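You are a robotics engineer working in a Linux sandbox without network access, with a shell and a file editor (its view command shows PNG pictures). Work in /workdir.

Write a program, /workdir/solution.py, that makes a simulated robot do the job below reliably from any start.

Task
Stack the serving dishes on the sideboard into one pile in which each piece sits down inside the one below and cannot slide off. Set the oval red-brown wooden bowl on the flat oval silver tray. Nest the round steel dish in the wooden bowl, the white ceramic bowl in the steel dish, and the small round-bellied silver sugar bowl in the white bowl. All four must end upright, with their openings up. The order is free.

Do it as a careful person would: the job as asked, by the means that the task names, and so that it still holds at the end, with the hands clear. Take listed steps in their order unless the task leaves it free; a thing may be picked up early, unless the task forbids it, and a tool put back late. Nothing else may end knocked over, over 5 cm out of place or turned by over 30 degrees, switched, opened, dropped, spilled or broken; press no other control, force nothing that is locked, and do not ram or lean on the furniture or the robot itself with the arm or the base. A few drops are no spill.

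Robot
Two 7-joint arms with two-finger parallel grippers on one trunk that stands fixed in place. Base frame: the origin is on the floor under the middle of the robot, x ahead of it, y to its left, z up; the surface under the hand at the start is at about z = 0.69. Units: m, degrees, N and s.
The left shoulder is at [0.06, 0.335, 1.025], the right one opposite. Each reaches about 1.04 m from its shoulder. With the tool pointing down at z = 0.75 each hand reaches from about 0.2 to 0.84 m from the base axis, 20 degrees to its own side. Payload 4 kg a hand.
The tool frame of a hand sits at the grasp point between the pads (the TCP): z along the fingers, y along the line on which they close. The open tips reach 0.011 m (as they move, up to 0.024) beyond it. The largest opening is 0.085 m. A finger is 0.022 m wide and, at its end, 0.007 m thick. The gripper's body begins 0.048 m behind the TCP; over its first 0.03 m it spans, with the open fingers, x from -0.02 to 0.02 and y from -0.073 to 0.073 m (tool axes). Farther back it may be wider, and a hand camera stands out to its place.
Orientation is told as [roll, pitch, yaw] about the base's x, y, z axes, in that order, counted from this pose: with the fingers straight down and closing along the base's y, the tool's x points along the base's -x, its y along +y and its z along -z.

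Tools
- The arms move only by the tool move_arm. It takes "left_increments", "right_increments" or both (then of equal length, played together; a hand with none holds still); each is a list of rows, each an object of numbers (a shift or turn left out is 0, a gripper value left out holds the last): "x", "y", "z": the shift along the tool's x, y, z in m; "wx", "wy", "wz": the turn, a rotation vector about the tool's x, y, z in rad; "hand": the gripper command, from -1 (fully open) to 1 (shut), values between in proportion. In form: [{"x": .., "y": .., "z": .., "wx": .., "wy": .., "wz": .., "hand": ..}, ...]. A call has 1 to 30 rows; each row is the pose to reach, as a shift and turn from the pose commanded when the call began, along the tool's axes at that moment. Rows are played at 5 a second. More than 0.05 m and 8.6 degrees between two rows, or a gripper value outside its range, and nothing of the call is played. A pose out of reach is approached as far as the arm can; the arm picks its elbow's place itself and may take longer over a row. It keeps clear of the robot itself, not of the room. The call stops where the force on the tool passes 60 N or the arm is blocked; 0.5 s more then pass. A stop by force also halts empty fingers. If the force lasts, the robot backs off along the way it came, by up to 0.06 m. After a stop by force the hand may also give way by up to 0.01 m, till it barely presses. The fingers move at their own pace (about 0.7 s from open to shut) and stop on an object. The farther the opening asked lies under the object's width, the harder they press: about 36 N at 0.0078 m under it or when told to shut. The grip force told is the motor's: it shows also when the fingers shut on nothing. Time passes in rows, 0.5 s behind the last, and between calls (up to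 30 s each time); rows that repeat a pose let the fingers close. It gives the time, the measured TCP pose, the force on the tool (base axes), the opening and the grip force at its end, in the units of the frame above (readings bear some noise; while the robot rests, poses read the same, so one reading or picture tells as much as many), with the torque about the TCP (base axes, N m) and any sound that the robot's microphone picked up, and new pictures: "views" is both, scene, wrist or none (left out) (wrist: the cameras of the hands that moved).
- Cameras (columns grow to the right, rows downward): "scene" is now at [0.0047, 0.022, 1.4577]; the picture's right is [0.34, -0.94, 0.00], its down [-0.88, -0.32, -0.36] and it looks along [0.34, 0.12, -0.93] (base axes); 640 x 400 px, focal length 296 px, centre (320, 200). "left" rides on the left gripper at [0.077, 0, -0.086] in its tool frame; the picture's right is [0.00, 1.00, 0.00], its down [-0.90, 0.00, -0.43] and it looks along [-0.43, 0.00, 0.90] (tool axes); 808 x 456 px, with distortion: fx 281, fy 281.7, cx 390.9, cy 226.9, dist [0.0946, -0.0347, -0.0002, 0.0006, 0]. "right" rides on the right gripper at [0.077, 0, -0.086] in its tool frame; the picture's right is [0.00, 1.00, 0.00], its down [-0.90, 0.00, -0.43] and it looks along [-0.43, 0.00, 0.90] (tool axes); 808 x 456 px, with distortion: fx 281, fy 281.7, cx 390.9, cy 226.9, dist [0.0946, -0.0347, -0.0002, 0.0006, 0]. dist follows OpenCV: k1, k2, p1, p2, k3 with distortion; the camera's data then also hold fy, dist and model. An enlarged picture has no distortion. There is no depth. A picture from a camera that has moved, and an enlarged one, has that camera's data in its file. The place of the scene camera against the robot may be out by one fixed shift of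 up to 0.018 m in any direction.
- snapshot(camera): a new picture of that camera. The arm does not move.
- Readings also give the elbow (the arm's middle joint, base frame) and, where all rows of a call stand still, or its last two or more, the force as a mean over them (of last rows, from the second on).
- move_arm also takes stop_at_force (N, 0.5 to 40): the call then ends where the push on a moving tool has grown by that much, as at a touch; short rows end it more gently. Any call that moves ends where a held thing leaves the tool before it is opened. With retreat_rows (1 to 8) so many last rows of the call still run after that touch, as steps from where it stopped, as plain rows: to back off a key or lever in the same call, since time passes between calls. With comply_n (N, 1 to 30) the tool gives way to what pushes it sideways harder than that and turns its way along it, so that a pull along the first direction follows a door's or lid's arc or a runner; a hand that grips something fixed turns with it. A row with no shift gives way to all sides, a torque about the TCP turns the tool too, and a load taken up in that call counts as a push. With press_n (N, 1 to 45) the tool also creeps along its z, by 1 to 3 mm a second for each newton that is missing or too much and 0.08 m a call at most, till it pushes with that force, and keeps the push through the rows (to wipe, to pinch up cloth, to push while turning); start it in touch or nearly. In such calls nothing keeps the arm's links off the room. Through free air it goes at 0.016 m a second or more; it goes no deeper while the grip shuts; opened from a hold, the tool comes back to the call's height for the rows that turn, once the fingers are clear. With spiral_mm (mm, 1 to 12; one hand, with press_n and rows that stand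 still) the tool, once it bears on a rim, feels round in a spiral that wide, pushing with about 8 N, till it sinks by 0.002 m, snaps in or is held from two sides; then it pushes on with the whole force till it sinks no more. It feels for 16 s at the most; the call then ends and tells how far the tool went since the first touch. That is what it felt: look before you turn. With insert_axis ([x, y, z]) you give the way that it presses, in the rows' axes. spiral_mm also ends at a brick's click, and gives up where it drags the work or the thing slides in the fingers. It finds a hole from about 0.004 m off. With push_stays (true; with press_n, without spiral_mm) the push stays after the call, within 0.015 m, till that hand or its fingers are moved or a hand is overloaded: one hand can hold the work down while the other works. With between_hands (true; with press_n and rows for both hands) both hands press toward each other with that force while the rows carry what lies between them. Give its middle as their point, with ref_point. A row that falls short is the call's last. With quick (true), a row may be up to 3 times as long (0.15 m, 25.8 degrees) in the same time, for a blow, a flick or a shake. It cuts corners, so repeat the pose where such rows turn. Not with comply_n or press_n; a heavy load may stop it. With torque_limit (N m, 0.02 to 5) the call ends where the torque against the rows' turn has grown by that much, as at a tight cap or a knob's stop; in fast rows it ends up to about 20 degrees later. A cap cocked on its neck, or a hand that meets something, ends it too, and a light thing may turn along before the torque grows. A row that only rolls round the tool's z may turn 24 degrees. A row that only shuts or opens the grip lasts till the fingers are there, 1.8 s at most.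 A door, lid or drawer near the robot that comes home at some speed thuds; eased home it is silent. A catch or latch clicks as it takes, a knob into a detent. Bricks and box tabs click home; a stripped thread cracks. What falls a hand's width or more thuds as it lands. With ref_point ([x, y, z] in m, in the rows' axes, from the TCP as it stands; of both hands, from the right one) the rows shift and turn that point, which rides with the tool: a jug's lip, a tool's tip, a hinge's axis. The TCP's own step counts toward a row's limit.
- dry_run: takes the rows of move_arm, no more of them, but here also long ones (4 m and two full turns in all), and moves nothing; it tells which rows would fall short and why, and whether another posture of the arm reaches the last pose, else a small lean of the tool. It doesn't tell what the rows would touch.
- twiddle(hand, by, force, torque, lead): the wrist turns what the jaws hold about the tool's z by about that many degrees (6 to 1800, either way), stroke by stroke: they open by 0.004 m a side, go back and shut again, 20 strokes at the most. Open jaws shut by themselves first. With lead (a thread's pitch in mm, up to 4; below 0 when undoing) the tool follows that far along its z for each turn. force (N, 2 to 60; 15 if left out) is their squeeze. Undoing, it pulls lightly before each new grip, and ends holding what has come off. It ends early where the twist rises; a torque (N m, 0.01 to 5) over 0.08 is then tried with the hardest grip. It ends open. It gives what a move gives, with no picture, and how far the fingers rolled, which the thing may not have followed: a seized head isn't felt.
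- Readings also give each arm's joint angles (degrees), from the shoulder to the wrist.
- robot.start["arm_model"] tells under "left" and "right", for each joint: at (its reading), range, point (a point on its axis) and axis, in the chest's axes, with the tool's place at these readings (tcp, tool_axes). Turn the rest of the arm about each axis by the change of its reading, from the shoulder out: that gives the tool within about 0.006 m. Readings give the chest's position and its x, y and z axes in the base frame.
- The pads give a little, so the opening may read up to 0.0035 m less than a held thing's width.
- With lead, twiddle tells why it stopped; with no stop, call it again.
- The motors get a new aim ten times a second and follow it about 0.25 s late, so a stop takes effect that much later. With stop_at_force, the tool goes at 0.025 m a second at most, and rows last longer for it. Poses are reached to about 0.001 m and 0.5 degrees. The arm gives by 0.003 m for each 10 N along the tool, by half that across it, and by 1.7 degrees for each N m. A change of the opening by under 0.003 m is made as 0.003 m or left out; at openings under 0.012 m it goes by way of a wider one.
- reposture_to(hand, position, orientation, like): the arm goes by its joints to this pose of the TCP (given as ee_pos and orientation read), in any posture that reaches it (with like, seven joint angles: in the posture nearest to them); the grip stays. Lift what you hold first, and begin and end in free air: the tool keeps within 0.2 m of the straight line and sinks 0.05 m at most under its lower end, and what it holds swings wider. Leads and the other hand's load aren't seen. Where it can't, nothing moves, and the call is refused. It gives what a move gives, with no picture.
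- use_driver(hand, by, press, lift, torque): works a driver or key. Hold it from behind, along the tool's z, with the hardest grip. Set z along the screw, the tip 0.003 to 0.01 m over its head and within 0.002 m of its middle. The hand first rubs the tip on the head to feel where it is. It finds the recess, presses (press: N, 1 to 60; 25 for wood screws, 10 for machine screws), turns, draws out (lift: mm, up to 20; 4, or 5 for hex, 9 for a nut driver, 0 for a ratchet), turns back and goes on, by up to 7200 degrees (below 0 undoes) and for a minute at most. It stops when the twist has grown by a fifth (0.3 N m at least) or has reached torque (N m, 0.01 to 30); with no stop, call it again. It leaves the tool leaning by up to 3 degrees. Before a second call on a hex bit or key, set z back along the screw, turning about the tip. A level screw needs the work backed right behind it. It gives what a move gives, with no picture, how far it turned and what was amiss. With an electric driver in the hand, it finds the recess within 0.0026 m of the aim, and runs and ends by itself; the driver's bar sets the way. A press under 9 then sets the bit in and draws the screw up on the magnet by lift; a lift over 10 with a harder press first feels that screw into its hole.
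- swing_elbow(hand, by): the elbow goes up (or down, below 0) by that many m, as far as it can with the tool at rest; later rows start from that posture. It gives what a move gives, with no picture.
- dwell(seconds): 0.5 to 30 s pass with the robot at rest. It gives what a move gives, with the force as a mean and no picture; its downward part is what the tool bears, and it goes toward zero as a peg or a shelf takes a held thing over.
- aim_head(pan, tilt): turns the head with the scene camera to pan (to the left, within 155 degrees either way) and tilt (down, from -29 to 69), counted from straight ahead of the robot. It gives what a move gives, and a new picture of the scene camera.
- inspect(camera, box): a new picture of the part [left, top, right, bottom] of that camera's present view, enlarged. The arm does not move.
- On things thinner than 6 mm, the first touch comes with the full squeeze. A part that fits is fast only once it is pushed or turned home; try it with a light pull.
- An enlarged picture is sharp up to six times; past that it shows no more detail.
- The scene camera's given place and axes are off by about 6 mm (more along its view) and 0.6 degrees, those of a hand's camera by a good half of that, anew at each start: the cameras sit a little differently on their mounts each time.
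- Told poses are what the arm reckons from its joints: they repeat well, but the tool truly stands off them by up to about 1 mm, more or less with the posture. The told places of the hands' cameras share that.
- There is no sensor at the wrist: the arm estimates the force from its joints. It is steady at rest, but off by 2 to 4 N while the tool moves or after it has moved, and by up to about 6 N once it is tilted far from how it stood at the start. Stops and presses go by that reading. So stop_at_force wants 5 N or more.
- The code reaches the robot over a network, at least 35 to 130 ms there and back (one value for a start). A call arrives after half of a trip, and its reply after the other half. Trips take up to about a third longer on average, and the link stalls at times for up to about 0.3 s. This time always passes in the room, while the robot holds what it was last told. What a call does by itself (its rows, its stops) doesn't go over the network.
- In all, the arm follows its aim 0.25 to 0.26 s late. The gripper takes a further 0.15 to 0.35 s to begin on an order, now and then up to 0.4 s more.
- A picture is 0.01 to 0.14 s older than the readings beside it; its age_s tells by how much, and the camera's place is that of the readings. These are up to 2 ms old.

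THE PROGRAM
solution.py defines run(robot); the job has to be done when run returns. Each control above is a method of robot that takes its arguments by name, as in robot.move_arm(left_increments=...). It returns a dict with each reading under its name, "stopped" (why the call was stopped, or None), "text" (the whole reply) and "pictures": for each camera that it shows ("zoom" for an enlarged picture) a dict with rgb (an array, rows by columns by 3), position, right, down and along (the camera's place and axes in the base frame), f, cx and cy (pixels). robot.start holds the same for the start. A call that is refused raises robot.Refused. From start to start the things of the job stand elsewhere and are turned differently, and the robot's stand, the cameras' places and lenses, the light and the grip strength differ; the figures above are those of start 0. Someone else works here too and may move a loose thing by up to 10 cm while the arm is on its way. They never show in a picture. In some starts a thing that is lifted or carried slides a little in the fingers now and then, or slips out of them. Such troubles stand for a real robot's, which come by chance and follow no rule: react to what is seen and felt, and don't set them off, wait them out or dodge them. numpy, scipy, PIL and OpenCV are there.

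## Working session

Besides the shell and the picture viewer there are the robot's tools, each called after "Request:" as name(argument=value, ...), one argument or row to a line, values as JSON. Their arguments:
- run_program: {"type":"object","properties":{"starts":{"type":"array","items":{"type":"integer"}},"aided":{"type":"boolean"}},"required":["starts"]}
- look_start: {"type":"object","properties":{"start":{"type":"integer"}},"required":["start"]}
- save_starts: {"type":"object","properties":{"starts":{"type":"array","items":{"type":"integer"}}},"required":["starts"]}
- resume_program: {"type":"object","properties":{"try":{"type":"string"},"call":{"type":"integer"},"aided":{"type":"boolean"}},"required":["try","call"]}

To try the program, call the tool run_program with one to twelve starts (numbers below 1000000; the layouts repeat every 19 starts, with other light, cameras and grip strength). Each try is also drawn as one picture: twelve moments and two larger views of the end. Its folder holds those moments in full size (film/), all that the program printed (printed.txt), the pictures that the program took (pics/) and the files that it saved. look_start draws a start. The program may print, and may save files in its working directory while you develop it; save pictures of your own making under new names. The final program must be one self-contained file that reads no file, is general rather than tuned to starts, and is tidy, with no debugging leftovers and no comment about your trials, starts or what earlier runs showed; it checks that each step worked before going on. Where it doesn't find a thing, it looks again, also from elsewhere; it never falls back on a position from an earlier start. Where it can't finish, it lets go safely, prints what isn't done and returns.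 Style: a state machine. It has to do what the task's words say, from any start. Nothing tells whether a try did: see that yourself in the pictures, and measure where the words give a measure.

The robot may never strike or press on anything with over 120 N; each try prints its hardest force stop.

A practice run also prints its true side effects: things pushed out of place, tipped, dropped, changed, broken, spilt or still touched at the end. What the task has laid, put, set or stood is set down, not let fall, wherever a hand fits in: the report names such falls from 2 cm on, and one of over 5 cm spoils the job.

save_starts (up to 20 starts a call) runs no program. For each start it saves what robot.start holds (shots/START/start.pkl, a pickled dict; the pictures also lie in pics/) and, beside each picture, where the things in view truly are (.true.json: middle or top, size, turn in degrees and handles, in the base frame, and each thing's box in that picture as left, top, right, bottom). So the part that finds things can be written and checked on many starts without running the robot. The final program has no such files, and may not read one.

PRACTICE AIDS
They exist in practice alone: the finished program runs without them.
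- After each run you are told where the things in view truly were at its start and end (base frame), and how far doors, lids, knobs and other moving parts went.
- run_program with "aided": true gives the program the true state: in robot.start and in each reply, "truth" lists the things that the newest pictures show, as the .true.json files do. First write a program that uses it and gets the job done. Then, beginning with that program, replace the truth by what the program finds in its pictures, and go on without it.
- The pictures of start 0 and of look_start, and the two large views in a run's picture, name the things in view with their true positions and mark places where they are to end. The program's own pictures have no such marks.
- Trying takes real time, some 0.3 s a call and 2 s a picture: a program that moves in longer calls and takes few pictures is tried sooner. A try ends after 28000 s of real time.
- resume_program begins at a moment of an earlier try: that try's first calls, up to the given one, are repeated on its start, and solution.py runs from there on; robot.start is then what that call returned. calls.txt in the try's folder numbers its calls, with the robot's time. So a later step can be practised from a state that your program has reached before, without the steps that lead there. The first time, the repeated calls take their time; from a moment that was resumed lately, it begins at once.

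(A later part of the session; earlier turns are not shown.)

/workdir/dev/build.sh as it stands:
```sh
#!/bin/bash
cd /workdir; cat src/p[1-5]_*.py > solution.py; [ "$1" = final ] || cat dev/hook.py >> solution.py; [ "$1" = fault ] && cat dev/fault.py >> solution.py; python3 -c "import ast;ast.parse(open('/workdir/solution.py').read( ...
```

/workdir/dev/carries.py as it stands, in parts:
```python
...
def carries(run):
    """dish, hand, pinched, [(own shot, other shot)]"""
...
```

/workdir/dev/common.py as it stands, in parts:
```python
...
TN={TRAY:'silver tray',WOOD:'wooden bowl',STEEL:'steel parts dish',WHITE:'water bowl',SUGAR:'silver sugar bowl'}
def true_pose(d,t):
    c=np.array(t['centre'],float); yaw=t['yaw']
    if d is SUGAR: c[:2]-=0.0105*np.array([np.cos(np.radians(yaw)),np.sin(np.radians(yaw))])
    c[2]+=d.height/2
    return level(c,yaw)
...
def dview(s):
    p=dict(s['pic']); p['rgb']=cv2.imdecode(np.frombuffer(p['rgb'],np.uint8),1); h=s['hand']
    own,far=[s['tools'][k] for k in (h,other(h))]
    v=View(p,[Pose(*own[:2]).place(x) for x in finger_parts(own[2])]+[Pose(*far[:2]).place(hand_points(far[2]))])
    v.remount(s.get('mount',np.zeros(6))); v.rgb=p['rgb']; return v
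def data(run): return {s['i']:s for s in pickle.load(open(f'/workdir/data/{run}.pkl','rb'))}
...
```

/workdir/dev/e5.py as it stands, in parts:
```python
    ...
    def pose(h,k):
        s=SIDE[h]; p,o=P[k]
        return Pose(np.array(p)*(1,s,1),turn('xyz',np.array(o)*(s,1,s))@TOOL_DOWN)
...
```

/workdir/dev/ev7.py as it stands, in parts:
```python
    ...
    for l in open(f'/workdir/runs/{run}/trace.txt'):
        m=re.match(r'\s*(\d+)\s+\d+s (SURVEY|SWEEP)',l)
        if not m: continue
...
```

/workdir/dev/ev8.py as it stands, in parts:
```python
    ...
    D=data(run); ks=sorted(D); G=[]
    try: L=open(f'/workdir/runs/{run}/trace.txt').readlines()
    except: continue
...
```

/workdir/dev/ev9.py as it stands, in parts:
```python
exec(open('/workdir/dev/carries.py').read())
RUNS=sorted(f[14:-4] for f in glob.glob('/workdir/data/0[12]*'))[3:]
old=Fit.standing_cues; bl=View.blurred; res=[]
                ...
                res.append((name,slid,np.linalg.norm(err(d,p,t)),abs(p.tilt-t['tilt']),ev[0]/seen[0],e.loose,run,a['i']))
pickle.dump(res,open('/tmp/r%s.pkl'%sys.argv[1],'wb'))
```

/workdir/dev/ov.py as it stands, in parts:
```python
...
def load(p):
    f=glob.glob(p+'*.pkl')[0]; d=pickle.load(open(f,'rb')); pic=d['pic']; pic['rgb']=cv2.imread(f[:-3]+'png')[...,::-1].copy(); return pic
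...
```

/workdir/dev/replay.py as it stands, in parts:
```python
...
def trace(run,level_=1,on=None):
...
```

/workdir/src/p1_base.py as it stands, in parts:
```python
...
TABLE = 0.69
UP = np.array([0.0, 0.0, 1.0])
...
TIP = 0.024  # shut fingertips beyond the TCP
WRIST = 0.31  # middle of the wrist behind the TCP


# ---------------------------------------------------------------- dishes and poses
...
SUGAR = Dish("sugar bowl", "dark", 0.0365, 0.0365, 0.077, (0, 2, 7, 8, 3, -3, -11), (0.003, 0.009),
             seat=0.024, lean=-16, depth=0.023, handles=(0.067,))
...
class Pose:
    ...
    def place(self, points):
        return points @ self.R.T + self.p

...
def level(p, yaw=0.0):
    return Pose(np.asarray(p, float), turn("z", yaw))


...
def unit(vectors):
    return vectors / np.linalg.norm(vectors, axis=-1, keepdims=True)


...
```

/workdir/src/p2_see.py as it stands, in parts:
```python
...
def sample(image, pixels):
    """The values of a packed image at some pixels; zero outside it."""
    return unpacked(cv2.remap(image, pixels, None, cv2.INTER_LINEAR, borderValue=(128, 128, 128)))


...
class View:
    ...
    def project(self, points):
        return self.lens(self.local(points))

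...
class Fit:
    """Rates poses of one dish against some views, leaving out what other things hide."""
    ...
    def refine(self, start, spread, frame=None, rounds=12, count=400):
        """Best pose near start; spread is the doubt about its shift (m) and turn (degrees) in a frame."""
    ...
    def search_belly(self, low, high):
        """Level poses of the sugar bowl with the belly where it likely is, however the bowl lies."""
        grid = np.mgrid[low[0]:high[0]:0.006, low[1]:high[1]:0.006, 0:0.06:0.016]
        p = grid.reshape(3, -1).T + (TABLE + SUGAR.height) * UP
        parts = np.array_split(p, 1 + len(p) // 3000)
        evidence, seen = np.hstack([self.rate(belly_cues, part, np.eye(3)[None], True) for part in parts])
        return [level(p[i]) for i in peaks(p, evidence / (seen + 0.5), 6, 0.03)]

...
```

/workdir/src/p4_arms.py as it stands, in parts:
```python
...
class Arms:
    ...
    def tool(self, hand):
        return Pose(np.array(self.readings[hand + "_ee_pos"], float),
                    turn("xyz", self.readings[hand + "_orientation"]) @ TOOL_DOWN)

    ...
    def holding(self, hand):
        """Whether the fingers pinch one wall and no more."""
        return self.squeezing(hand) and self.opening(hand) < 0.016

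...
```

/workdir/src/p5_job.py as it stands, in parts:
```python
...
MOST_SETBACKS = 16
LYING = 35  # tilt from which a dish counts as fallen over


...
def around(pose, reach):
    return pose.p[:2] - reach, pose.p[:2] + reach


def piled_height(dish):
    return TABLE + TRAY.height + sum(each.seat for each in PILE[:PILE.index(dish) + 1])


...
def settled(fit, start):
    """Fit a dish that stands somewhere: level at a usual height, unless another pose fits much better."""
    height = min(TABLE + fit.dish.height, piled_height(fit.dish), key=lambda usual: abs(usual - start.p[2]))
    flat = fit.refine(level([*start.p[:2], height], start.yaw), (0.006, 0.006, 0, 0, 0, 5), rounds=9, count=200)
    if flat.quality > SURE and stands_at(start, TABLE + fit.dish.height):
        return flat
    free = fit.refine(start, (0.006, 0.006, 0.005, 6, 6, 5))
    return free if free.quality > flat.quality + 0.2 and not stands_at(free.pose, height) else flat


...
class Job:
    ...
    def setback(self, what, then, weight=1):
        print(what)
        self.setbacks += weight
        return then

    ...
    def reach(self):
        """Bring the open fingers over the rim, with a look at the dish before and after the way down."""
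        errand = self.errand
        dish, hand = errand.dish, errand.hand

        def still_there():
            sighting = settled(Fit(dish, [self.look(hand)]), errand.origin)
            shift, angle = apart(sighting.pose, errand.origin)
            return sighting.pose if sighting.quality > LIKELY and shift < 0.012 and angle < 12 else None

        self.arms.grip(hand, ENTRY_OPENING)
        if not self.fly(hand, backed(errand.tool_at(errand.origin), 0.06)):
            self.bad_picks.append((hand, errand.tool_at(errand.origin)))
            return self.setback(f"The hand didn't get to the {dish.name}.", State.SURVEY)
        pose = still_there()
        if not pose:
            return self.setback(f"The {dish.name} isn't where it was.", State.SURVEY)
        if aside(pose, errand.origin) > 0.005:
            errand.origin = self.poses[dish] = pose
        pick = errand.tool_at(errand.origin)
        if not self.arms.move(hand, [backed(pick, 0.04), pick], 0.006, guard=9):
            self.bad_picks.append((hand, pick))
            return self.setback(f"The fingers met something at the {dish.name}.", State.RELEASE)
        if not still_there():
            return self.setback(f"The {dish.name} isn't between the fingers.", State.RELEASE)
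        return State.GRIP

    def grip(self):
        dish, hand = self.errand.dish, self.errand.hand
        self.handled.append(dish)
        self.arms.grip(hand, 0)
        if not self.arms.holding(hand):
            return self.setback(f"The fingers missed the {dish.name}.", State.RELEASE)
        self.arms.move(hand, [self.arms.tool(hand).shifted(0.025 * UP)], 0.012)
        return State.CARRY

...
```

View /workdir/dev/a.png

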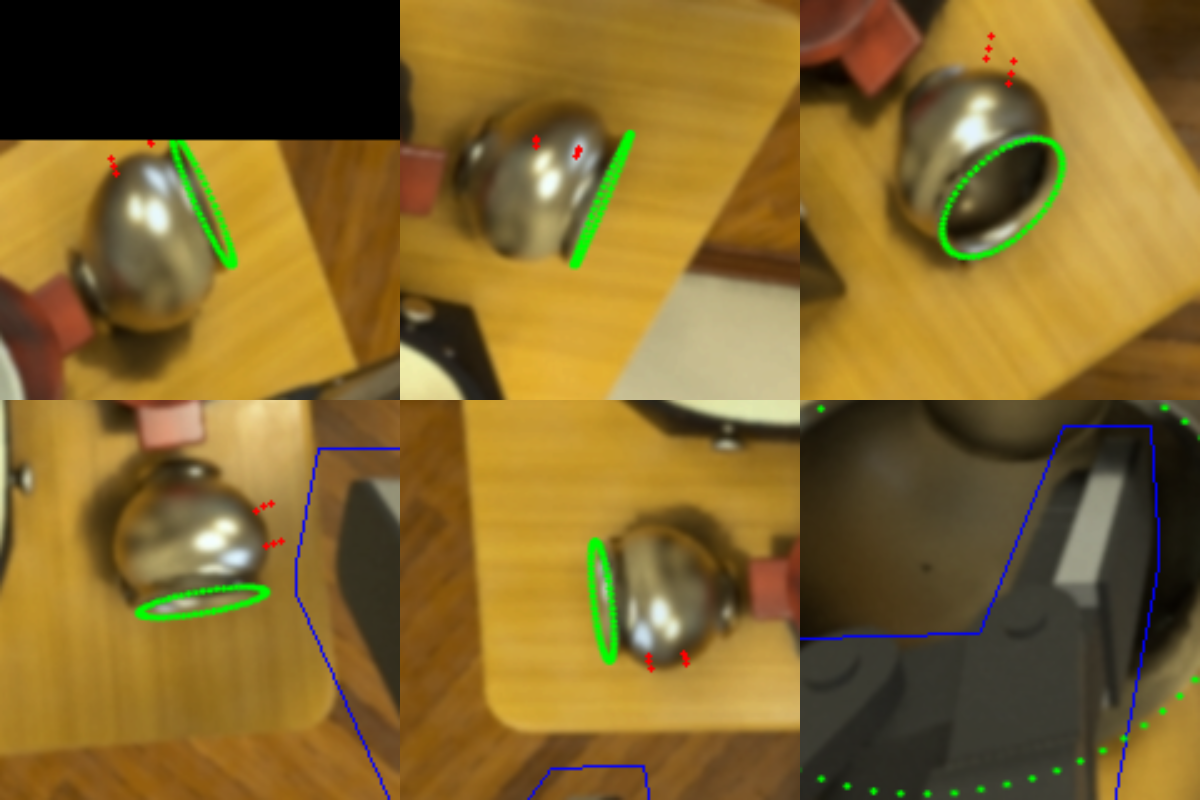

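```bash
cd /workdir && cat > dev/ev10.py <<'E'
exec(open('/workdir/dev/carries.py').read())
import re
RUNS=sorted(f[14:-4] for f in glob.glob('/workdir/data/0[12]*'))[7:]
res=[]
def feats(f,pose):
    turned = [pose @ level(np.zeros(3), yaw) for yaw in range(0, 360, 3)]
    spoke = np.array([[0.051, 0, -0.011], [0.057, 0, -0.012], [0.063, 0, -0.017], [0.065, 0, -0.025]])
    out=[]
    for view, clear in zip(f.views, f.clear):
        P=[np.array([each.place(spoke + (0, side, 0)) for each in turned]) for side in (0, -0.008, 0.008)]
        lines = [view.project(p) for p in P]
        middle, left, right = (sample(view.tones, px) for px in lines)
        visible = np.min([sample(clear, px) for px in lines], 0)
        ridge = np.sqrt(np.maximum(((middle - left) * (middle - right)).sum(2), 0))
        c=pose.place(-0.035*UP)-view.origin; ray=unit(P[0]-view.origin)
        miss=np.linalg.norm(np.cross(ray,c),axis=-1); behind=np.linalg.norm(P[0]-view.origin,axis=-1)>ray@c
        out.append((ridge,visible,miss,behind,np.linalg.norm(c)))
    return out,np.array([np.degrees(np.arctan2(t.R[1,0],t.R[0,0])) for t in turned])
for run in RUNS[int(sys.argv[1])::2]:
    D=data(run); ks=sorted(D); G=[]
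    try: L=open(f'/workdir/runs/{run}/trace.txt').readlines()
    except: continue
    for l in L:
        m=re.match(r'\s*(\d+)\s+\d+s (SURVEY|SWEEP)',l)
        if not m or not [k for k in ks if k<=int(m[1])]: continue
        end=max(k for k in ks if k<=int(m[1])); n=ks.index(end)
        G.append((m[2],ks[max(n-9,0):n+1] if m[2]=='SWEEP' else ks[n-3:n+1]))
    for kind,use in G:
        t=D[use[-1]]['truth'].get(TN[SUGAR])
        if not t or t['centre'][2]<.7: continue
        tp=true_pose(SUGAR,t); V=[dview(D[i]) for i in use]; f=Fit(SUGAR,V)
        if t['tilt']>8:
            kind='lying'; a=max(map(f.topple,f.search_belly(*around(tp,.03))[:2]),key=lambda s:s.support)
        else:
            if tp.p[2]>0.79: kind='nested'
            a=f.refine(tp,(0.006,0.006,0,0,0,5),rounds=9,count=200)
        if a.quality>.9: res.append((kind,run,use[-1],t['yaw'],*feats(f,a.pose)))
pickle.dump(res,open('/tmp/r%s.pkl'%sys.argv[1],'wb'))
E
time (timeout 560 python3 dev/ev10.py 0 & timeout 560 python3 dev/ev10.py 1; wait); cat > dev/ev10b.py <<'E'
import pickle,numpy as np
R=sum((pickle.load(open('/tmp/r%d.pkl'%i,'rb')) for i in (0,1)),[])
def ev(name,fn):
    s=''
    for kind in ('SWEEP','SURVEY','nested','lying'):
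        E=np.array([abs((r[5][np.argmax(fn(r[4]))]-r[3]+180)%360-180) for r in R if r[0]==kind])
        s+=' %s n%d med%.0f >15:%d >30:%d'%(kind,len(E),np.median(E),(E>15).sum(),(E>30).sum())
    print(name,s)
ev('old',lambda F:sum((np.minimum(r,.375)*v).mean(1) for r,v,m,b,d in F)/(0.5+sum(v.mean(1) for r,v,m,b,d in F)))
for thr in (0,0.05,0.1,0.15):
  for mode in ('hid','both'):
    for mm in (0.044,0.05):
      ev('%s %.2f %.3f'%(mode,thr,mm),lambda F:sum(((np.minimum(r,.375)-thr)*v*((m>mm)|(~b if mode=='hid' else False))).mean(1) for r,v,m,b,d in F))
E
python3 dev/ev10b.py
```

```text
old  SWEEP n40 med0 >15:0 >30:0 SURVEY n161 med0 >15:1 >30:1 nested n37 med3 >15:0 >30:0 lying n14 med118 >15:12 >30:10
hid 0.00 0.044  SWEEP n40 med0 >15:0 >30:0 SURVEY n161 med0 >15:2 >30:2 nested n37 med3 >15:0 >30:0 lying n14 med40 >15:8 >30:7
hid 0.00 0.050  SWEEP n40 med0 >15:0 >30:0 SURVEY n161 med0 >15:2 >30:2 nested n37 med3 >15:0 >30:0 lying n14 med118 >15:12 >30:11
both 0.00 0.044  SWEEP n40 med0 >15:0 >30:0 SURVEY n161 med0 >15:9 >30:9 nested n37 med3 >15:0 >30:0 lying n14 med4 >15:5 >30:4
both 0.00 0.050  SWEEP n40 med1 >15:1 >30:1 SURVEY n161 med0 >15:13 >30:13 nested n37 med3 >15:1 >30:1 lying n14 med5 >15:4 >30:4
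hid 0.05 0.044  SWEEP n40 med0 >15:0 >30:0 SURVEY n161 med0 >15:1 >30:1 nested n37 med3 >15:0 >30:0 lying n14 med52 >15:9 >30:8
hid 0.05 0.050  SWEEP n40 med0 >15:0 >30:0 SURVEY n161 med0 >15:0 >30:0 nested n37 med3 >15:0 >30:0 lying n14 med118 >15:12 >30:11
both 0.05 0.044  SWEEP n40 med0 >15:0 >30:0 SURVEY n161 med0 >15:5 >30:5 nested n37 med3 >15:0 >30:0 lying n14 med5 >15:6 >30:5
both 0.05 0.050  SWEEP n40 med0 >15:0 >30:0 SURVEY n161 med0 >15:8 >30:8 nested n37 med3 >15:0 >30:0 lying n14 med5 >15:4 >30:4
hid 0.10 0.044  SWEEP n40 med0 >15:0 >30:0 SURVEY n161 med0 >15:1 >30:1 nested n37 med3 >15:0 >30:0 lying n14 med106 >15:11 >30:10
hid 0.10 0.050  SWEEP n40 med0 >15:0 >30:0 SURVEY n161 med0 >15:0 >30:0 nested n37 med3 >15:0 >30:0 lying n14 med118 >15:12 >30:11
both 0.10 0.044  SWEEP n40 med0 >15:0 >30:0 SURVEY n161 med0 >15:5 >30:5 nested n37 med3 >15:0 >30:0 lying n14 med37 >15:8 >30:7
both 0.10 0.050  SWEEP n40 med0 >15:0 >30:0 SURVEY n161 med0 >15:6 >30:6 nested n37 med3 >15:0 >30:0 lying n14 med8 >15:6 >30:6
hid 0.15 0.044  SWEEP n40 med0 >15:0 >30:0 SURVEY n161 med0 >15:1 >30:1 nested n37 med3 >15:0 >30:0 lying n14 med118 >15:13 >30:12
hid 0.15 0.050  SWEEP n40 med0 >15:0 >30:0 SURVEY n161 med0 >15:0 >30:0 nested n37 med3 >15:0 >30:0 lying n14 med88 >15:11 >30:10
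both 0.15 0.044  SWEEP n40 med0 >15:0 >30:0 SURVEY n161 med0 >15:4 >30:4 nested n37 med3 >15:0 >30:0 lying n14 med112 >15:11 >30:10
both 0.15 0.050  SWEEP n40 med0 >15:0 >30:0 SURVEY n161 med0 >15:3 >30:3 nested n37 med3 >15:0 >30:0 lying n14 med44 >15:8 >30:8
real	2m21.367s
user	4m13.282s
sys	0m5.532s
```

```bash
cd /workdir && python3 - <<'E'
import pickle,numpy as np
R=sum((pickle.load(open('/tmp/r%d.pkl'%i,'rb')) for i in (0,1)),[])
for r in R:
    if r[0]=='lying':
        y=r[5]; i=np.argmin(abs((y-r[3]+180)%360-180))
        # the slowest change of yaw is at the sides; fastest at top/bottom
        d=abs((np.roll(y,-1)-y+180)%360-180); F=r[4]
        hid=np.mean([((m<.044)&b).mean(1) for _,_,m,b,_ in F],0); j=np.argmax(np.convolve(np.r_[hid,hid,hid],np.ones(31),'same')[120:240])
        print(r[1],r[2],'from most hidden dir',((i-j+60)%120-60)*3)
E
```

```text
020_start40 261 from most hidden dir 30
020_start40 287 from most hidden dir -42
020_start43 259 from most hidden dir -60
020_start43 285 from most hidden dir -54
020_start45 632 from most hidden dir -108
020_start45 658 from most hidden dir -108
019_start50 176 from most hidden dir 75
019_start50 201 from most hidden dir 78
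019_start50 227 from most hidden dir 81
019_start50 253 from most hidden dir 78
019_start50 279 from most hidden dir 78
020_start41 266 from most hidden dir -57
020_start41 291 from most hidden dir -27
022_start40 26 from most hidden dir -42
```

```bash
cd /workdir && python3 - <<'E'
s=open('src/p2_see.py').read()
s=s.replace('''        turned = [pose @ level(np.zeros(3), yaw) for yaw in range(0, 360, 3)]
''','''        turned = [pose @ level(np.zeros(3), yaw) for yaw in range(0, 360, 3)]
        if pose.tilt > LYING:  # it has rolled till the handle is underneath
            return min(turned, key=lambda each: each.R[2, 0])
''')
open('src/p2_see.py','w').write(s)
s=open('src/p5_job.py').read()
s=s.replace("LYING = 35  # tilt from which a dish counts as fallen over\n","")
s=s.replace('''        if not self.arms.holding(hand):
            return self.setback(f"The fingers missed''','''        if not self.arms.holding(hand):
            self.bad_picks.append((hand, self.arms.tool(hand)))
            return self.setback(f"The fingers missed''')
open('src/p5_job.py','w').write(s)
s=open('src/p1_base.py').read()
s=s.replace("WRIST = 0.31  # middle of the wrist behind the TCP\n","WRIST = 0.31  # middle of the wrist behind the TCP\nLYING = 35  # tilt from which a dish counts as fallen over\n")
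open('src/p1_base.py','w').write(s)
E
dev/build.sh
```

```text
1355 solution.py
```

Request:
resume_program(
  try="020_start41",
  call=266,
  aided=true,
)

```text
start 41: the program ran to its end; ended at 1130 s after 181 calls; force stops 0; side effects: sugar bowl tipped; picture: runs/023_start41/film.png
truly, at the start (base frame, m): wooden bowl middle [0.394, -0.199, 0.719], turned -98.0 degrees; silver tray middle [0.381, 0.126, 0.695], turned -92.0 degrees; steel parts dish middle [0.342, -0.552, 0.711], turned -145.0 degrees; wooden bowl top [0.394, -0.199, 0.698], turned -98.0 degrees; water bowl middle [0.561, -0.587, 0.719], turned 104.0 degrees; parts dish top [0.342, -0.552, 0.704], turned -145.0 degrees; silver sugar bowl middle [0.36, 0.429, 0.729], turned 35.0 degrees; water bowl top [0.561, -0.587, 0.695], turned 104.0 degrees; top left small parts cabinet drawer middle [0.559, -0.725, 0.938], slid to 0.0 (shut 0.0, open 0.125); second left small parts cabinet drawer middle [0.559, -0.725, 0.865], slid to 0.0 (shut 0.0, open 0.125); third left small parts cabinet drawer middle [0.559, -0.725, 0.792], slid to 0.0 (shut 0.0, open 0.125); top second small parts cabinet drawer middle [0.559, -0.822, 0.938], slid to 0.0 (shut 0.0, open 0.125); second second small parts cabinet drawer middle [0.559, -0.822, 0.865], slid to 0.0 (shut 0.0, open 0.125); bottom left small parts cabinet drawer middle [0.559, -0.725, 0.719], slid to 0.0 (shut 0.0, open 0.125); pepper shaker middle [0.552, -0.381, 0.734], turned -90.0 degrees; third second small parts cabinet drawer middle [0.559, -0.822, 0.792], slid to 0.0 (shut 0.0, open 0.125)
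truly, at the end (base frame, m): wooden bowl middle [0.377, 0.136, 0.722], turned -103.0 degrees; silver tray middle [0.382, 0.126, 0.695], turned -92.0 degrees; steel parts dish middle [0.377, 0.138, 0.736], turned -131.0 degrees; wooden bowl top [0.377, 0.136, 0.701], turned -103.0 degrees; water bowl middle [0.378, 0.138, 0.761], turned 157.0 degrees; parts dish top [0.377, 0.138, 0.729], turned -131.0 degrees; silver sugar bowl middle [0.382, 0.155, 0.769], turned -101.0 degrees; water bowl top [0.377, 0.136, 0.737], turned 157.0 degrees; loudspeaker middle [0.549, 0.314, 0.825], turned -93.0 degrees; speaker volume knob middle [0.455, 0.349, 0.736], turned to 0.0 degrees (shut 0.0, open 270.0); pepper shaker middle [0.552, -0.381, 0.734], turned -90.0 degrees; salt shaker middle [0.564, -0.331, 0.734], turned -90.0 degrees
truly, parts that move: top left small parts cabinet drawer slides from 0 (shut) to 125 (open) mm: 0 at the start, 0 to 0 on the way, 0 at the end; second left small parts cabinet drawer slides from 0 (shut) to 125 (open) mm: 0 at the start, 0 to 0 on the way, 0 at the end; third left small parts cabinet drawer slides from 0 (shut) to 125 (open) mm: 0 at the start, 0 to 0 on the way, 0 at the end; top second small parts cabinet drawer slides from 0 (shut) to 125 (open) mm: 0 at the start, 0 to 0 on the way, 0 at the end; second second small parts cabinet drawer slides from 0 (shut) to 125 (open) mm: 0 at the start, 0 to 0 on the way, 0 at the end; bottom left small parts cabinet drawer slides from 0 (shut) to 125 (open) mm: 0 at the start, 0 to 0 on the way, 0 at the end; third second small parts cabinet drawer slides from 0 (shut) to 125 (open) mm: 0 at the start, 0 to 0 on the way, 0 at the end; speaker volume knob turns from 0 (shut) to 270 (open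) degrees: 0 at the start, 0 to 0 on the way, 0 at the end
The sugar bowl doesn't sit right.
The sugar bowl isn't between the fingers.
The sugar bowl doesn't sit right.
The sugar bowl isn't between the fingers.
The sugar bowl doesn't sit right.
The sugar bowl isn't between the fingers.
The sugar bowl doesn't sit right.
The sugar bowl isn't between the fingers.
The sugar bowl doesn't sit right.
The sugar bowl isn't between the fingers.
The sugar bowl doesn't sit right.
The sugar bowl isn't between the fingers.
The sugar bowl doesn't sit right.
The sugar bowl isn't between the fingers.
The sugar bowl doesn't sit right.
The sugar bowl isn't between the fingers.
The right arm keeps its posture.
Not done: the sugar bowl doesn't sit in the white bowl.
```

```bash
cd /workdir && cat runs/023_start41/trace.txt | cut -c1-260
```

```text
  5 568s GET_READY seeded 5
 25 602s SWEEP  sugar 0.83/6.6 0.40/4.0 0.35/4.1 0.33/2.8 0.90/6.6 T1.34/6.5 T1.34/6.5 T0.84/6.8 T0.61/6.5 T0.65/6.5 T0.60/5.2 e3,-2,7 t54/55 y51 | white 0.97/6.3 0.54/5.8 0.59/2.2 0.47/2.5 0.97/6.2 T1.08/6.2 T0.61/2.2 e2,-3,-1 t0/3 | steel  e0,0,0 t0/1 | wood
 29 641s CHOOSE >>> The sugar bowl doesn't sit right. | right sugar->white side 108->110 yaw 1->1
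 35 655s REACH  1.11/1.0 e-1,-4,3 t50/55 y51 | 0.78/0.9 e3,-4,8 t50/57 y57 | **MOVED@34 silver sugar bowl [0.394, 0.148, 0.771]->[0.39, 0.153, 0.77] yaw -66.0->-72.0 tilt 57 | >>> The sugar bowl isn't between the fingers.
 46 686s SURVEY sugar 1.18/4.0 e1,-2,5 t56/58 y61 | white 0.87/3.6 0.50/3.5 0.41/3.2 0.32/3.2 0.85/3.7 T1.04/3.6 T1.04/3.6 e2,-3,-1 t0/4 | steel  e0,0,0 t0/1 | wood c0.89 c0.87 e0,0,0 y0 | tray c1.21 c1.26 e0,0,0
 49 701s CHOOSE >>> The sugar bowl doesn't sit right. | right sugar->white side 106->110 yaw -0->1
 54 714s REACH  1.18/0.9 e1,-5,5 t50/58 y60 | 0.72/0.9 e0,-4,4 t53/60 y79 | **MOVED@53 silver sugar bowl [0.39, 0.153, 0.77]->[0.385, 0.153, 0.769] yaw -77.0->-96.0 tilt 60 | >>> The sugar bowl isn't between the fingers.
 65 738s SURVEY sugar 1.03/4.0 0.40/4.0 0.66/4.0 0.39/4.0 0.55/3.9 T1.07/4.0 T0.72/2.6 T0.81/4.0 T0.74/2.5 T0.68/2.7 T0.71/2.7 e2,-5,6 t48/60 y71 | white 0.87/3.7 0.48/3.4 0.34/2.8 0.37/3.2 0.87/3.7 T1.07/3.6 T1.07/3.6 e2,-4,-1 t0/4 | steel  e0,0,0 t0/2 | wood
 68 767s CHOOSE >>> The sugar bowl doesn't sit right. | right sugar->white side 124->110 yaw 5->1
 73 780s REACH  0.94/0.9 e6,-1,-1 t49/60 y68 | 0.66/0.9 e0,-4,7 t55/59 y73 | >>> The sugar bowl isn't between the fingers.
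 84 804s SURVEY sugar 1.03/4.0 0.57/4.0 0.41/3.9 0.36/3.0 0.54/4.0 T1.11/4.0 T0.79/4.0 T0.74/2.6 T0.70/2.8 T0.79/2.6 T0.88/4.0 e1,-5,7 t48/59 y69 | white 0.88/3.6 0.48/3.3 0.35/3.0 0.34/2.7 0.90/3.6 T1.04/3.6 T1.05/3.6 e2,-4,-1 t0/4 | steel  e0,0,0 t0/2 | wood
 87 833s CHOOSE >>> The sugar bowl doesn't sit right. | right sugar->white side 120->110 yaw 2->1
 92 846s REACH  0.95/0.9 e8,-2,-2 t46/59 y67 | 0.71/0.9 e0,-3,5 t59/59 y71 | >>> The sugar bowl isn't between the fingers.
104 872s SURVEY sugar 1.05/4.0 0.58/4.0 0.38/4.0 0.34/4.0 0.59/4.0 T1.08/4.0 T0.89/4.0 T0.75/2.5 T0.72/2.8 T0.70/2.6 T0.71/2.7 e2,-4,6 t55/59 y62 | white 0.90/3.6 0.41/3.4 0.42/3.3 0.17/2.7 0.92/3.6 T1.04/3.6 T0.85/3.4 e0,-4,-1 t0/5 | steel  e0,0,0 t0/2 | wood
107 901s CHOOSE >>> The sugar bowl doesn't sit right. | right sugar->white side 83->110 yaw -23->1
112 913s REACH  1.04/1.0 e6,-3,-7 t50/59 y60 | 0.68/0.6 e30,-35,6 t0/59 y62 | >>> The sugar bowl isn't between the fingers.
123 936s SURVEY sugar 1.09/4.0 0.42/4.0 0.59/4.0 0.38/3.7 0.58/4.0 T1.14/4.0 T0.90/4.0 T0.69/2.6 T0.75/2.6 T0.82/2.4 T0.86/4.0 e2,-3,6 t55/59 y63 | white 0.92/3.7 0.52/3.4 0.35/2.8 0.39/3.3 0.94/3.7 T1.10/3.6 T1.10/3.6 e0,-3,-1 t0/5 | steel  e0,0,0 t0/2 | wood
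126 964s CHOOSE >>> The sugar bowl doesn't sit right. | right sugar->white side 83->110 yaw -22->1
131 976s REACH  1.10/1.0 e6,-3,-5 t49/59 y61 | 0.84/0.6 e28,-36,6 t0/59 y63 | >>> The sugar bowl isn't between the fingers.
142 998s SURVEY sugar 1.05/4.0 0.59/3.9 0.43/4.0 0.34/4.0 0.54/4.0 T1.06/4.0 T0.87/4.0 T0.72/2.5 T0.82/2.4 T0.76/2.6 T0.87/2.7 e1,-4,6 t55/59 y66 | white 0.93/3.7 0.54/3.4 0.37/2.9 0.35/3.3 0.95/3.7 T1.10/3.6 T1.10/3.6 e1,-2,-1 t0/5 | steel  e0,0,0 t0/2 | wood
145 1028s CHOOSE >>> The sugar bowl doesn't sit right. | right sugar->white side 87->110 yaw -19->1
150 1040s REACH  1.22/0.9 e2,-2,4 t51/59 y63 | 0.73/0.9 e-4,5,0 t59/59 y67 | >>> The sugar bowl isn't between the fingers.
161 1064s SURVEY sugar 1.05/4.0 0.56/4.0 0.40/4.0 0.32/4.0 0.58/4.0 T1.05/4.0 T0.76/2.5 T0.89/4.0 T0.68/2.6 T0.80/2.4 T0.73/3.0 e1,-3,5 t57/59 y67 | white 0.93/3.7 0.52/3.4 0.34/2.8 0.36/3.3 0.93/3.6 T1.09/3.6 T1.11/3.5 e1,-2,-1 t0/5 | steel  e0,0,0 t0/2 | woo
164 1093s CHOOSE >>> The sugar bowl doesn't sit right. | right sugar->white side 86->110 yaw -19->1
169 1105s REACH  1.20/1.0 e6,-2,-6 t49/59 y64 | 0.79/0.5 e30,-37,6 t0/59 y67 | >>> The sugar bowl isn't between the fingers.
180 1129s SURVEY >>> The right arm keeps its posture. | sugar 1.11/4.0 0.51/4.0 0.34/3.7 0.31/4.0 0.53/4.0 T1.11/4.0 T0.85/4.0 T0.71/2.6 T0.78/2.3 T0.75/2.6 T0.85/2.4 e2,-3,5 t56/59 y62 | white 0.96/3.6 0.56/3.4 0.39/2.9 0.37/3.2 0.96/3.6 T1.14/3.5 T1.14/3.5 e
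180 1129s GIVE_UP >>> Not done: the sugar bowl doesn't sit in the white bowl.
```

```bash
cd /workdir && python3 - <<'E'
s=open('src/p5_job.py').read()
s=s.replace('''    height = min(TABLE + fit.dish.height, piled_height(fit.dish), key=lambda usual: abs(usual - start.p[2]))
    flat =''','''    anyhow = (0.006, 0.006, 0.005, 6, 6, 5)
    if start.tilt > LYING:
        return fit.refine(start, anyhow)
    height = min(TABLE + fit.dish.height, piled_height(fit.dish), key=lambda usual: abs(usual - start.p[2]))
    flat =''')
s=s.replace("free = fit.refine(start, (0.006, 0.006, 0.005, 6, 6, 5))","free = fit.refine(start, anyhow)")
s=s.replace('''        if not still_there():
            return self.setback(f"The {dish.name} isn't between''','''        if errand.origin.tilt < LYING and not still_there():
            return self.setback(f"The {dish.name} isn't between''')
open('src/p5_job.py','w').write(s)
E
dev/build.sh
```

```text
1358 solution.py
```

Request:
resume_program(
  try="020_start41",
  call=266,
  aided=true,
)

```text
start 41: the program ran to its end; ended at 710 s after 59 calls; force stops 0; side effects: none; picture: runs/024_start41/film.png
truly, at the start (base frame, m): wooden bowl middle [0.394, -0.199, 0.719], turned -98.0 degrees; silver tray middle [0.381, 0.126, 0.695], turned -92.0 degrees; steel parts dish middle [0.342, -0.552, 0.711], turned -145.0 degrees; wooden bowl top [0.394, -0.199, 0.698], turned -98.0 degrees; water bowl middle [0.561, -0.587, 0.719], turned 104.0 degrees; parts dish top [0.342, -0.552, 0.704], turned -145.0 degrees; silver sugar bowl middle [0.36, 0.429, 0.729], turned 35.0 degrees; water bowl top [0.561, -0.587, 0.695], turned 104.0 degrees; top left small parts cabinet drawer middle [0.559, -0.725,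 0.938], slid to 0.0 (shut 0.0, open 0.125); second left small parts cabinet drawer middle [0.559, -0.725, 0.865], slid to 0.0 (shut 0.0, open 0.125); third left small parts cabinet drawer middle [0.559, -0.725, 0.792], slid to 0.0 (shut 0.0, open 0.125); top second small parts cabinet drawer middle [0.559, -0.822, 0.938], slid to 0.0 (shut 0.0, open 0.125); second second small parts cabinet drawer middle [0.559, -0.822, 0.865], slid to 0.0 (shut 0.0, open 0.125); bottom left small parts cabinet drawer middle [0.559, -0.725, 0.719], slid to 0.0 (shut 0.0, open 0.125); pepper shaker middle [0.552, -0.381, 0.734], turned -90.0 degrees; third second small parts cabinet drawer middle [0.559, -0.822, 0.792], slid to 0.0 (shut 0.0, open 0.125)
truly, at the end (base frame, m): wooden bowl middle [0.377, 0.137, 0.722], turned -103.0 degrees; silver tray middle [0.382, 0.126, 0.695], turned -92.0 degrees; steel parts dish middle [0.377, 0.138, 0.736], turned -131.0 degrees; wooden bowl top [0.377, 0.137, 0.701], turned -103.0 degrees; water bowl middle [0.378, 0.137, 0.761], turned 158.0 degrees; parts dish top [0.377, 0.138, 0.729], turned -131.0 degrees; silver sugar bowl middle [0.374, 0.129, 0.775], turned -68.0 degrees; water bowl top [0.378, 0.136, 0.737], turned 158.0 degrees; loudspeaker middle [0.549, 0.314, 0.825], turned -93.0 degrees; speaker volume knob middle [0.455, 0.349, 0.736], turned to 0.0 degrees (shut 0.0, open 270.0); pepper shaker middle [0.552, -0.381, 0.734], turned -90.0 degrees; salt shaker middle [0.564, -0.331, 0.734], turned -90.0 degrees
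truly, parts that move: top left small parts cabinet drawer slides from 0 (shut) to 125 (open) mm: 0 at the start, 0 to 0 on the way, 0 at the end; second left small parts cabinet drawer slides from 0 (shut) to 125 (open) mm: 0 at the start, 0 to 0 on the way, 0 at the end; third left small parts cabinet drawer slides from 0 (shut) to 125 (open) mm: 0 at the start, 0 to 0 on the way, 0 at the end; top second small parts cabinet drawer slides from 0 (shut) to 125 (open) mm: 0 at the start, 0 to 0 on the way, 0 at the end; second second small parts cabinet drawer slides from 0 (shut) to 125 (open) mm: 0 at the start, 0 to 0 on the way, 0 at the end; bottom left small parts cabinet drawer slides from 0 (shut) to 125 (open) mm: 0 at the start, 0 to 0 on the way, 0 at the end; third second small parts cabinet drawer slides from 0 (shut) to 125 (open) mm: 0 at the start, 0 to 0 on the way, 0 at the end; speaker volume knob turns from 0 (shut) to 270 (open) degrees: 0 at the start, 0 to 0 on the way, 0 at the end
The sugar bowl doesn't sit right.
The pile is complete.
```

Request:
resume_program(
  try="020_start43",
  call=259,
  aided=true,
)

```text
start 43: the program ran to its end; ended at 687 s after 55 calls; force stops 0; side effects: none; picture: runs/025_start43/film.png
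truly, at the start (base frame, m): wooden bowl middle [0.428, -0.177, 0.719], turned 90.0 degrees; silver tray middle [0.431, 0.126, 0.695], turned -92.0 degrees; steel parts dish middle [0.399, -0.48, 0.711], turned -126.0 degrees; wooden bowl top [0.428, -0.177, 0.698], turned 90.0 degrees; water bowl middle [0.61, -0.53, 0.719], turned -90.0 degrees; parts dish top [0.399, -0.48, 0.704], turned -126.0 degrees; silver sugar bowl middle [0.386, 0.374, 0.729], turned -95.0 degrees; water bowl top [0.61, -0.53, 0.695], turned -90.0 degrees; top left small parts cabinet drawer middle [0.609, -0.725, 0.938], slid to 0.0 (shut 0.0, open 0.125); second left small parts cabinet drawer middle [0.609, -0.725, 0.865], slid to 0.0 (shut 0.0, open 0.125); sealed napkin carton middle [0.587, 0.035, 0.764], turned -87.0 degrees; top second small parts cabinet drawer middle [0.609, -0.822, 0.938], slid to 0.0 (shut 0.0, open 0.125); third left small parts cabinet drawer middle [0.609, -0.725, 0.792], slid to 0.0 (shut 0.0, open 0.125); napkin stand middle [0.588, 0.04, 0.767], turned -87.0 degrees; moth sticker middle [0.365, -0.055, 0.691], its own corners [[0.36, -0.009, 0.69], [0.32, -0.067, 0.69], [0.369, -0.101, 0.69], [0.409, -0.044, 0.69]], 100% lying open; candle lantern middle [0.65, -0.197, 0.792], turned -86.0 degrees
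truly, at the end (base frame, m): wooden bowl middle [0.431, 0.129, 0.722], turned 88.0 degrees; silver tray middle [0.431, 0.126, 0.695], turned -92.0 degrees; steel parts dish middle [0.431, 0.13, 0.734], turned -170.0 degrees; wooden bowl top [0.431, 0.129, 0.701], turned 88.0 degrees; water bowl middle [0.431, 0.131, 0.756], turned -41.0 degrees; parts dish top [0.431, 0.13, 0.727], turned -170.0 degrees; silver sugar bowl middle [0.426, 0.138, 0.77], turned -132.0 degrees; water bowl top [0.431, 0.13, 0.732], turned -41.0 degrees; loudspeaker middle [0.599, 0.314, 0.825], turned -93.0 degrees; speaker volume knob middle [0.505, 0.349, 0.736], turned to 0.0 degrees (shut 0.0, open 270.0)
truly, parts that move: top left small parts cabinet drawer slides from 0 (shut) to 125 (open) mm: 0 at the start, 0 to 0 on the way, 0 at the end; second left small parts cabinet drawer slides from 0 (shut) to 125 (open) mm: 0 at the start, 0 to 0 on the way, 0 at the end; top second small parts cabinet drawer slides from 0 (shut) to 125 (open) mm: 0 at the start, 0 to 0 on the way, 0 at the end; third left small parts cabinet drawer slides from 0 (shut) to 125 (open) mm: 0 at the start, 0 to 0 on the way, 0 at the end; speaker volume knob turns from 0 (shut) to 270 (open) degrees: 0 at the start, 0 to 0 on the way, 0 at the end; second second small parts cabinet drawer slides from 0 (shut) to 125 (open) mm: 0 at the start, 0 to 0 on the way, 0 at the end; top sideboard drawer slides from 0 (shut) to 300 (open) mm: 0 at the start, 0 to 0 on the way, 0 at the end; window end sideboard door turns from 0 (shut) to 100 (open) degrees: 0 at the start, 0 to 0 on the way, 0 at the end
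The sugar bowl doesn't sit right.
The right arm keeps its posture.
The pile is complete.
```

```bash
cd /workdir && for r in 024_start41 025_start43; do echo == $r; cat runs/$r/trace.txt | sed 's/| steel  e.*//' | cut -c1-230; done
```

```text
== 024_start41
  5 568s GET_READY seeded 5
 25 602s SWEEP  sugar 0.74/6.5 0.43/4.0 0.32/2.7 0.27/3.1 0.82/6.6 T1.19/6.5 T1.19/6.5 T0.75/6.8 T0.63/6.5 T0.99/6.6 T0.60/5.2 e2,-3,7 t54/55 y51 | white 0.99/6.3 0.55/5.8 0.61/2.2 0.53/2.4 1.00/6.3 T1.07/6.3 T0.67/2.3 e1,-3,-1 t0
 29 641s CHOOSE >>> The sugar bowl doesn't sit right. | right sugar->white side 108->110 yaw 2->1
 34 654s REACH  1.04/1.0 e2,0,3 t55/55 y51
 36 657s GRIP   w0.0069 Fz-2
 39 664s CARRY  HELD 0.40/1.4 e6,-16,10 t54/60 y61 lean16 pitch-47 deep9 | white 1.04/1.0 0.60/1.1 0.71/0.8 0.43/1.2 1.05/1.0 T1.15/1.1 T1.20/1.0 e1,-3,-1 t0/3
 42 668s CARRY  HELD -0.03,0.72,0.76,0.72/1.5 e8,2,-2 t14/17 y32 lean2 pitch-47 deep1 | white 1.30/1.1 e1,-1,-1 t0/3
 44 668s CARRY  HELD 0.90,0.91,0.78,0.78/1.5 e7,0,-5 t1/3 y33 lean2 pitch-48 deep-0 | white 1.34/1.2 e2,-1,-1 t0/3
 45 674s LOWER  w0.0060 Fz-3
 59 710s SURVEY sugar 1.47/4.0 e1,1,0 t0/2 y1 | white c1.01 c0.97 e1,-3,-1 t0/2 
 59 710s CHOOSE >>> The pile is complete.
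== 025_start43
  6 565s GET_READY seeded 5
 26 597s SWEEP  sugar 0.42/6.7 0.54/5.8 0.33/1.9 0.32/6.9 0.71/6.4 T1.16/6.5 T1.15/6.5 T0.83/6.6 T1.04/6.6 T0.54/6.8 T0.63/6.6 e2,-1,5 t59/59 y72 | white 1.14/6.3 e2,0,3 t0/6 
 30 636s CHOOSE >>> The sugar bowl doesn't sit right. | right sugar->white side 77->82 yaw -14->-14
 34 648s REACH  1.87/0.9 e1,1,3 t59/59 y72
 36 651s GRIP   w0.0106 Fz-2
 39 656s CARRY  HELD 0.52/1.6 e-4,-5,3 t59/61 y76 lean16 pitch-24 deep18 | white 1.28/1.0 e-1,5,3 t0/4
 41 656s CARRY  HELD 0.90,1.01,0.97,0.87/1.1 e2,-4,-4 t3/2 y63 lean16 pitch-27 deep13 | white 1.37/1.3 e0,2,3 t0/4
 42 663s LOWER  w0.0106 Fz-1
 54 687s SURVEY >>> The right arm keeps its posture. | sugar 1.35/3.9 e-3,-1,5 t0/3 y-118 | white c1.12 c1.08 e2,1,4 t0/3 
 54 687s CHOOSE >>> The pile is complete.
```

Request:
resume_program(
  try="019_start50",
  call=176,
  aided=true,
)

```text
start 50: the program ran to its end; ended at 1008 s after 300 calls; force stops 0; side effects: none; picture: runs/026_start50/film.png
truly, at the start (base frame, m): wooden bowl middle [0.355, -0.168, 0.719], turned 68.0 degrees; silver tray middle [0.322, 0.167, 0.696], turned 85.0 degrees; steel parts dish middle [0.361, -0.528, 0.711], turned -3.0 degrees; wooden bowl top [0.355, -0.168, 0.698], turned 68.0 degrees; water bowl middle [0.607, -0.462, 0.719], turned -79.0 degrees; parts dish top [0.361, -0.528, 0.704], turned -3.0 degrees; silver sugar bowl middle [0.339, 0.494, 0.729], turned -67.0 degrees; water bowl top [0.607, -0.462, 0.695], turned -79.0 degrees; top left small parts cabinet drawer middle [0.559, -0.625, 0.938], slid to 0.0 (shut 0.0, open 0.125); second left small parts cabinet drawer middle [0.559, -0.625, 0.865], slid to 0.0 (shut 0.0, open 0.125); top second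 small parts cabinet drawer middle [0.559, -0.722, 0.938], slid to 0.0 (shut 0.0, open 0.125); third left small parts cabinet drawer middle [0.559, -0.625, 0.792], slid to 0.0 (shut 0.0, open 0.125); second second small parts cabinet drawer middle [0.559, -0.722, 0.865], slid to 0.0 (shut 0.0, open 0.125); third second small parts cabinet drawer middle [0.559, -0.722, 0.792], slid to 0.0 (shut 0.0, open 0.125); bottom left small parts cabinet drawer middle [0.559, -0.625, 0.719], slid to 0.0 (shut 0.0, open 0.125); top third small parts cabinet drawer middle [0.559, -0.819, 0.938], slid to 0.0 (shut 0.0, open 0.125)
truly, at the end (base frame, m): wooden bowl middle [0.323, 0.16, 0.722], turned 92.0 degrees; silver tray middle [0.318, 0.152, 0.696], turned 83.0 degrees; steel parts dish middle [0.323, 0.161, 0.738], turned 107.0 degrees; wooden bowl top [0.323, 0.16, 0.701], turned 92.0 degrees; water bowl middle [0.323, 0.16, 0.764], turned 65.0 degrees; parts dish top [0.323, 0.161, 0.731], turned 107.0 degrees; silver sugar bowl middle [0.32, 0.151, 0.778], turned -113.0 degrees; water bowl top [0.324, 0.16, 0.74], turned 65.0 degrees; loudspeaker middle [0.549, 0.414, 0.825], turned -93.0 degrees; speaker volume knob middle [0.455, 0.449, 0.736], turned to 0.0 degrees (shut 0.0, open 270.0); sealed napkin carton middle [0.538, 0.135, 0.764], turned -87.0 degrees; pepper shaker middle [0.552, -0.281, 0.734], turned -90.0 degrees; top left small parts cabinet drawer middle [0.559, -0.625, 0.938], slid to 0.0 (shut 0.0, open 0.125); salt shaker middle [0.564, -0.231, 0.734], turned -90.0 degrees
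truly, parts that move: top left small parts cabinet drawer slides from 0 (shut) to 125 (open) mm: 0 at the start, 0 to 0 on the way, 0 at the end; second left small parts cabinet drawer slides from 0 (shut) to 125 (open) mm: 0 at the start, 0 to 0 on the way, 0 at the end; top second small parts cabinet drawer slides from 0 (shut) to 125 (open) mm: 0 at the start, 0 to 0 on the way, 0 at the end; third left small parts cabinet drawer slides from 0 (shut) to 125 (open) mm: 0 at the start, 0 to 0 on the way, 0 at the end; second second small parts cabinet drawer slides from 0 (shut) to 125 (open) mm: 0 at the start, 0 to 0 on the way, 0 at the end; third second small parts cabinet drawer slides from 0 (shut) to 125 (open) mm: 0 at the start, 0 to 0 on the way, 0 at the end; bottom left small parts cabinet drawer slides from 0 (shut) to 125 (open) mm: 0 at the start, 0 to 0 on the way, 0 at the end; top third small parts cabinet drawer slides from 0 (shut) to 125 (open) mm: 0 at the start, 0 to 0 on the way, 0 at the end
The white bowl has to go to a free spot first.
The steel dish has to go to a free spot first.
The fingers met something at the steel dish.
The steel dish has to go to a free spot first.
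The sugar bowl has to go to a free spot first.
The wooden bowl doesn't sit right.
The pile is complete.
```

Request:
resume_program(
  try="020_start45",
  call=632,
  aided=true,
)

```text
start 45: the program ran to its end; ended at 1544 s after 58 calls; force stops 0; side effects: none; picture: runs/027_start45/film.png
truly, at the start (base frame, m): wooden bowl middle [0.314, -0.202, 0.719], turned 66.0 degrees; silver tray middle [0.331, 0.176, 0.695], turned -92.0 degrees; steel parts dish middle [0.32, -0.543, 0.711], turned 34.0 degrees; wooden bowl top [0.314, -0.202, 0.698], turned 66.0 degrees; water bowl middle [0.561, -0.543, 0.719], turned 78.0 degrees; parts dish top [0.32, -0.543, 0.704], turned 34.0 degrees; silver sugar bowl middle [0.349, 0.534, 0.729], turned -77.0 degrees; water bowl top [0.561, -0.543, 0.695], turned 78.0 degrees; top left small parts cabinet drawer middle [0.509, -0.675, 0.938], slid to 0.0 (shut 0.0, open 0.125); second left small parts cabinet drawer middle [0.509, -0.675, 0.865], slid to 0.0 (shut 0.0, open 0.125); third left small parts cabinet drawer middle [0.509, -0.675, 0.792], slid to 0.0 (shut 0.0, open 0.125); sealed napkin carton middle [0.488, 0.085, 0.764], turned -87.0 degrees; top second small parts cabinet drawer middle [0.509, -0.772, 0.938], slid to 0.0 (shut 0.0, open 0.125); candle lantern middle [0.55, -0.147, 0.792], turned -86.0 degrees; pillar candle middle [0.55, -0.147, 0.751], turned -90.0 degrees; napkin stand middle [0.488, 0.09, 0.767], turned -87.0 degrees
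truly, at the end (base frame, m): wooden bowl middle [0.326, 0.213, 0.722], turned -92.0 degrees; silver tray middle [0.325, 0.211, 0.695], turned -94.0 degrees; steel parts dish middle [0.326, 0.212, 0.738], turned 76.0 degrees; wooden bowl top [0.326, 0.213, 0.701], turned -92.0 degrees; water bowl middle [0.325, 0.21, 0.765], turned 139.0 degrees; parts dish top [0.326, 0.213, 0.731], turned 76.0 degrees; silver sugar bowl middle [0.329, 0.211, 0.779], turned -22.0 degrees; water bowl top [0.325, 0.21, 0.74], turned 139.0 degrees; loudspeaker middle [0.499, 0.364, 0.825], turned -93.0 degrees; speaker volume knob middle [0.405, 0.399, 0.736], turned to 0.1 degrees (shut 0.0, open 270.0); pepper shaker middle [0.513, -0.322, 0.734], turned -88.0 degrees; salt shaker middle [0.514, -0.281, 0.734], turned -90.0 degrees; sealed napkin carton middle [0.488, 0.085, 0.764], turned -87.0 degrees; candle lantern middle [0.55, -0.147, 0.792], turned -86.0 degrees; pillar candle middle [0.55, -0.147, 0.751], turned -90.0 degrees
truly, parts that move: top left small parts cabinet drawer slides from 0 (shut) to 125 (open) mm: 0 at the start, 0 to 0 on the way, 0 at the end; second left small parts cabinet drawer slides from 0 (shut) to 125 (open) mm: 0 at the start, 0 to 0 on the way, 0 at the end; third left small parts cabinet drawer slides from 0 (shut) to 125 (open) mm: 0 at the start, 0 to 0 on the way, 0 at the end; top second small parts cabinet drawer slides from 0 (shut) to 125 (open) mm: 0 at the start, 0 to 0 on the way, 0 at the end; second second small parts cabinet drawer slides from 0 (shut) to 125 (open) mm: 0 at the start, 0 to 0 on the way, 0 at the end; bottom left small parts cabinet drawer slides from 0 (shut) to 125 (open) mm: 0 at the start, 0 to 0 on the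 way, 0 at the end; speaker volume knob turns from 0 (shut) to 270 (open) degrees: 0 at the start, 0 to 0.1 on the way, 0.1 at the end; third second small parts cabinet drawer slides from 0 (shut) to 125 (open) mm: 0 at the start, 0 to 0 on the way, 0 at the end
The pile is complete.
```

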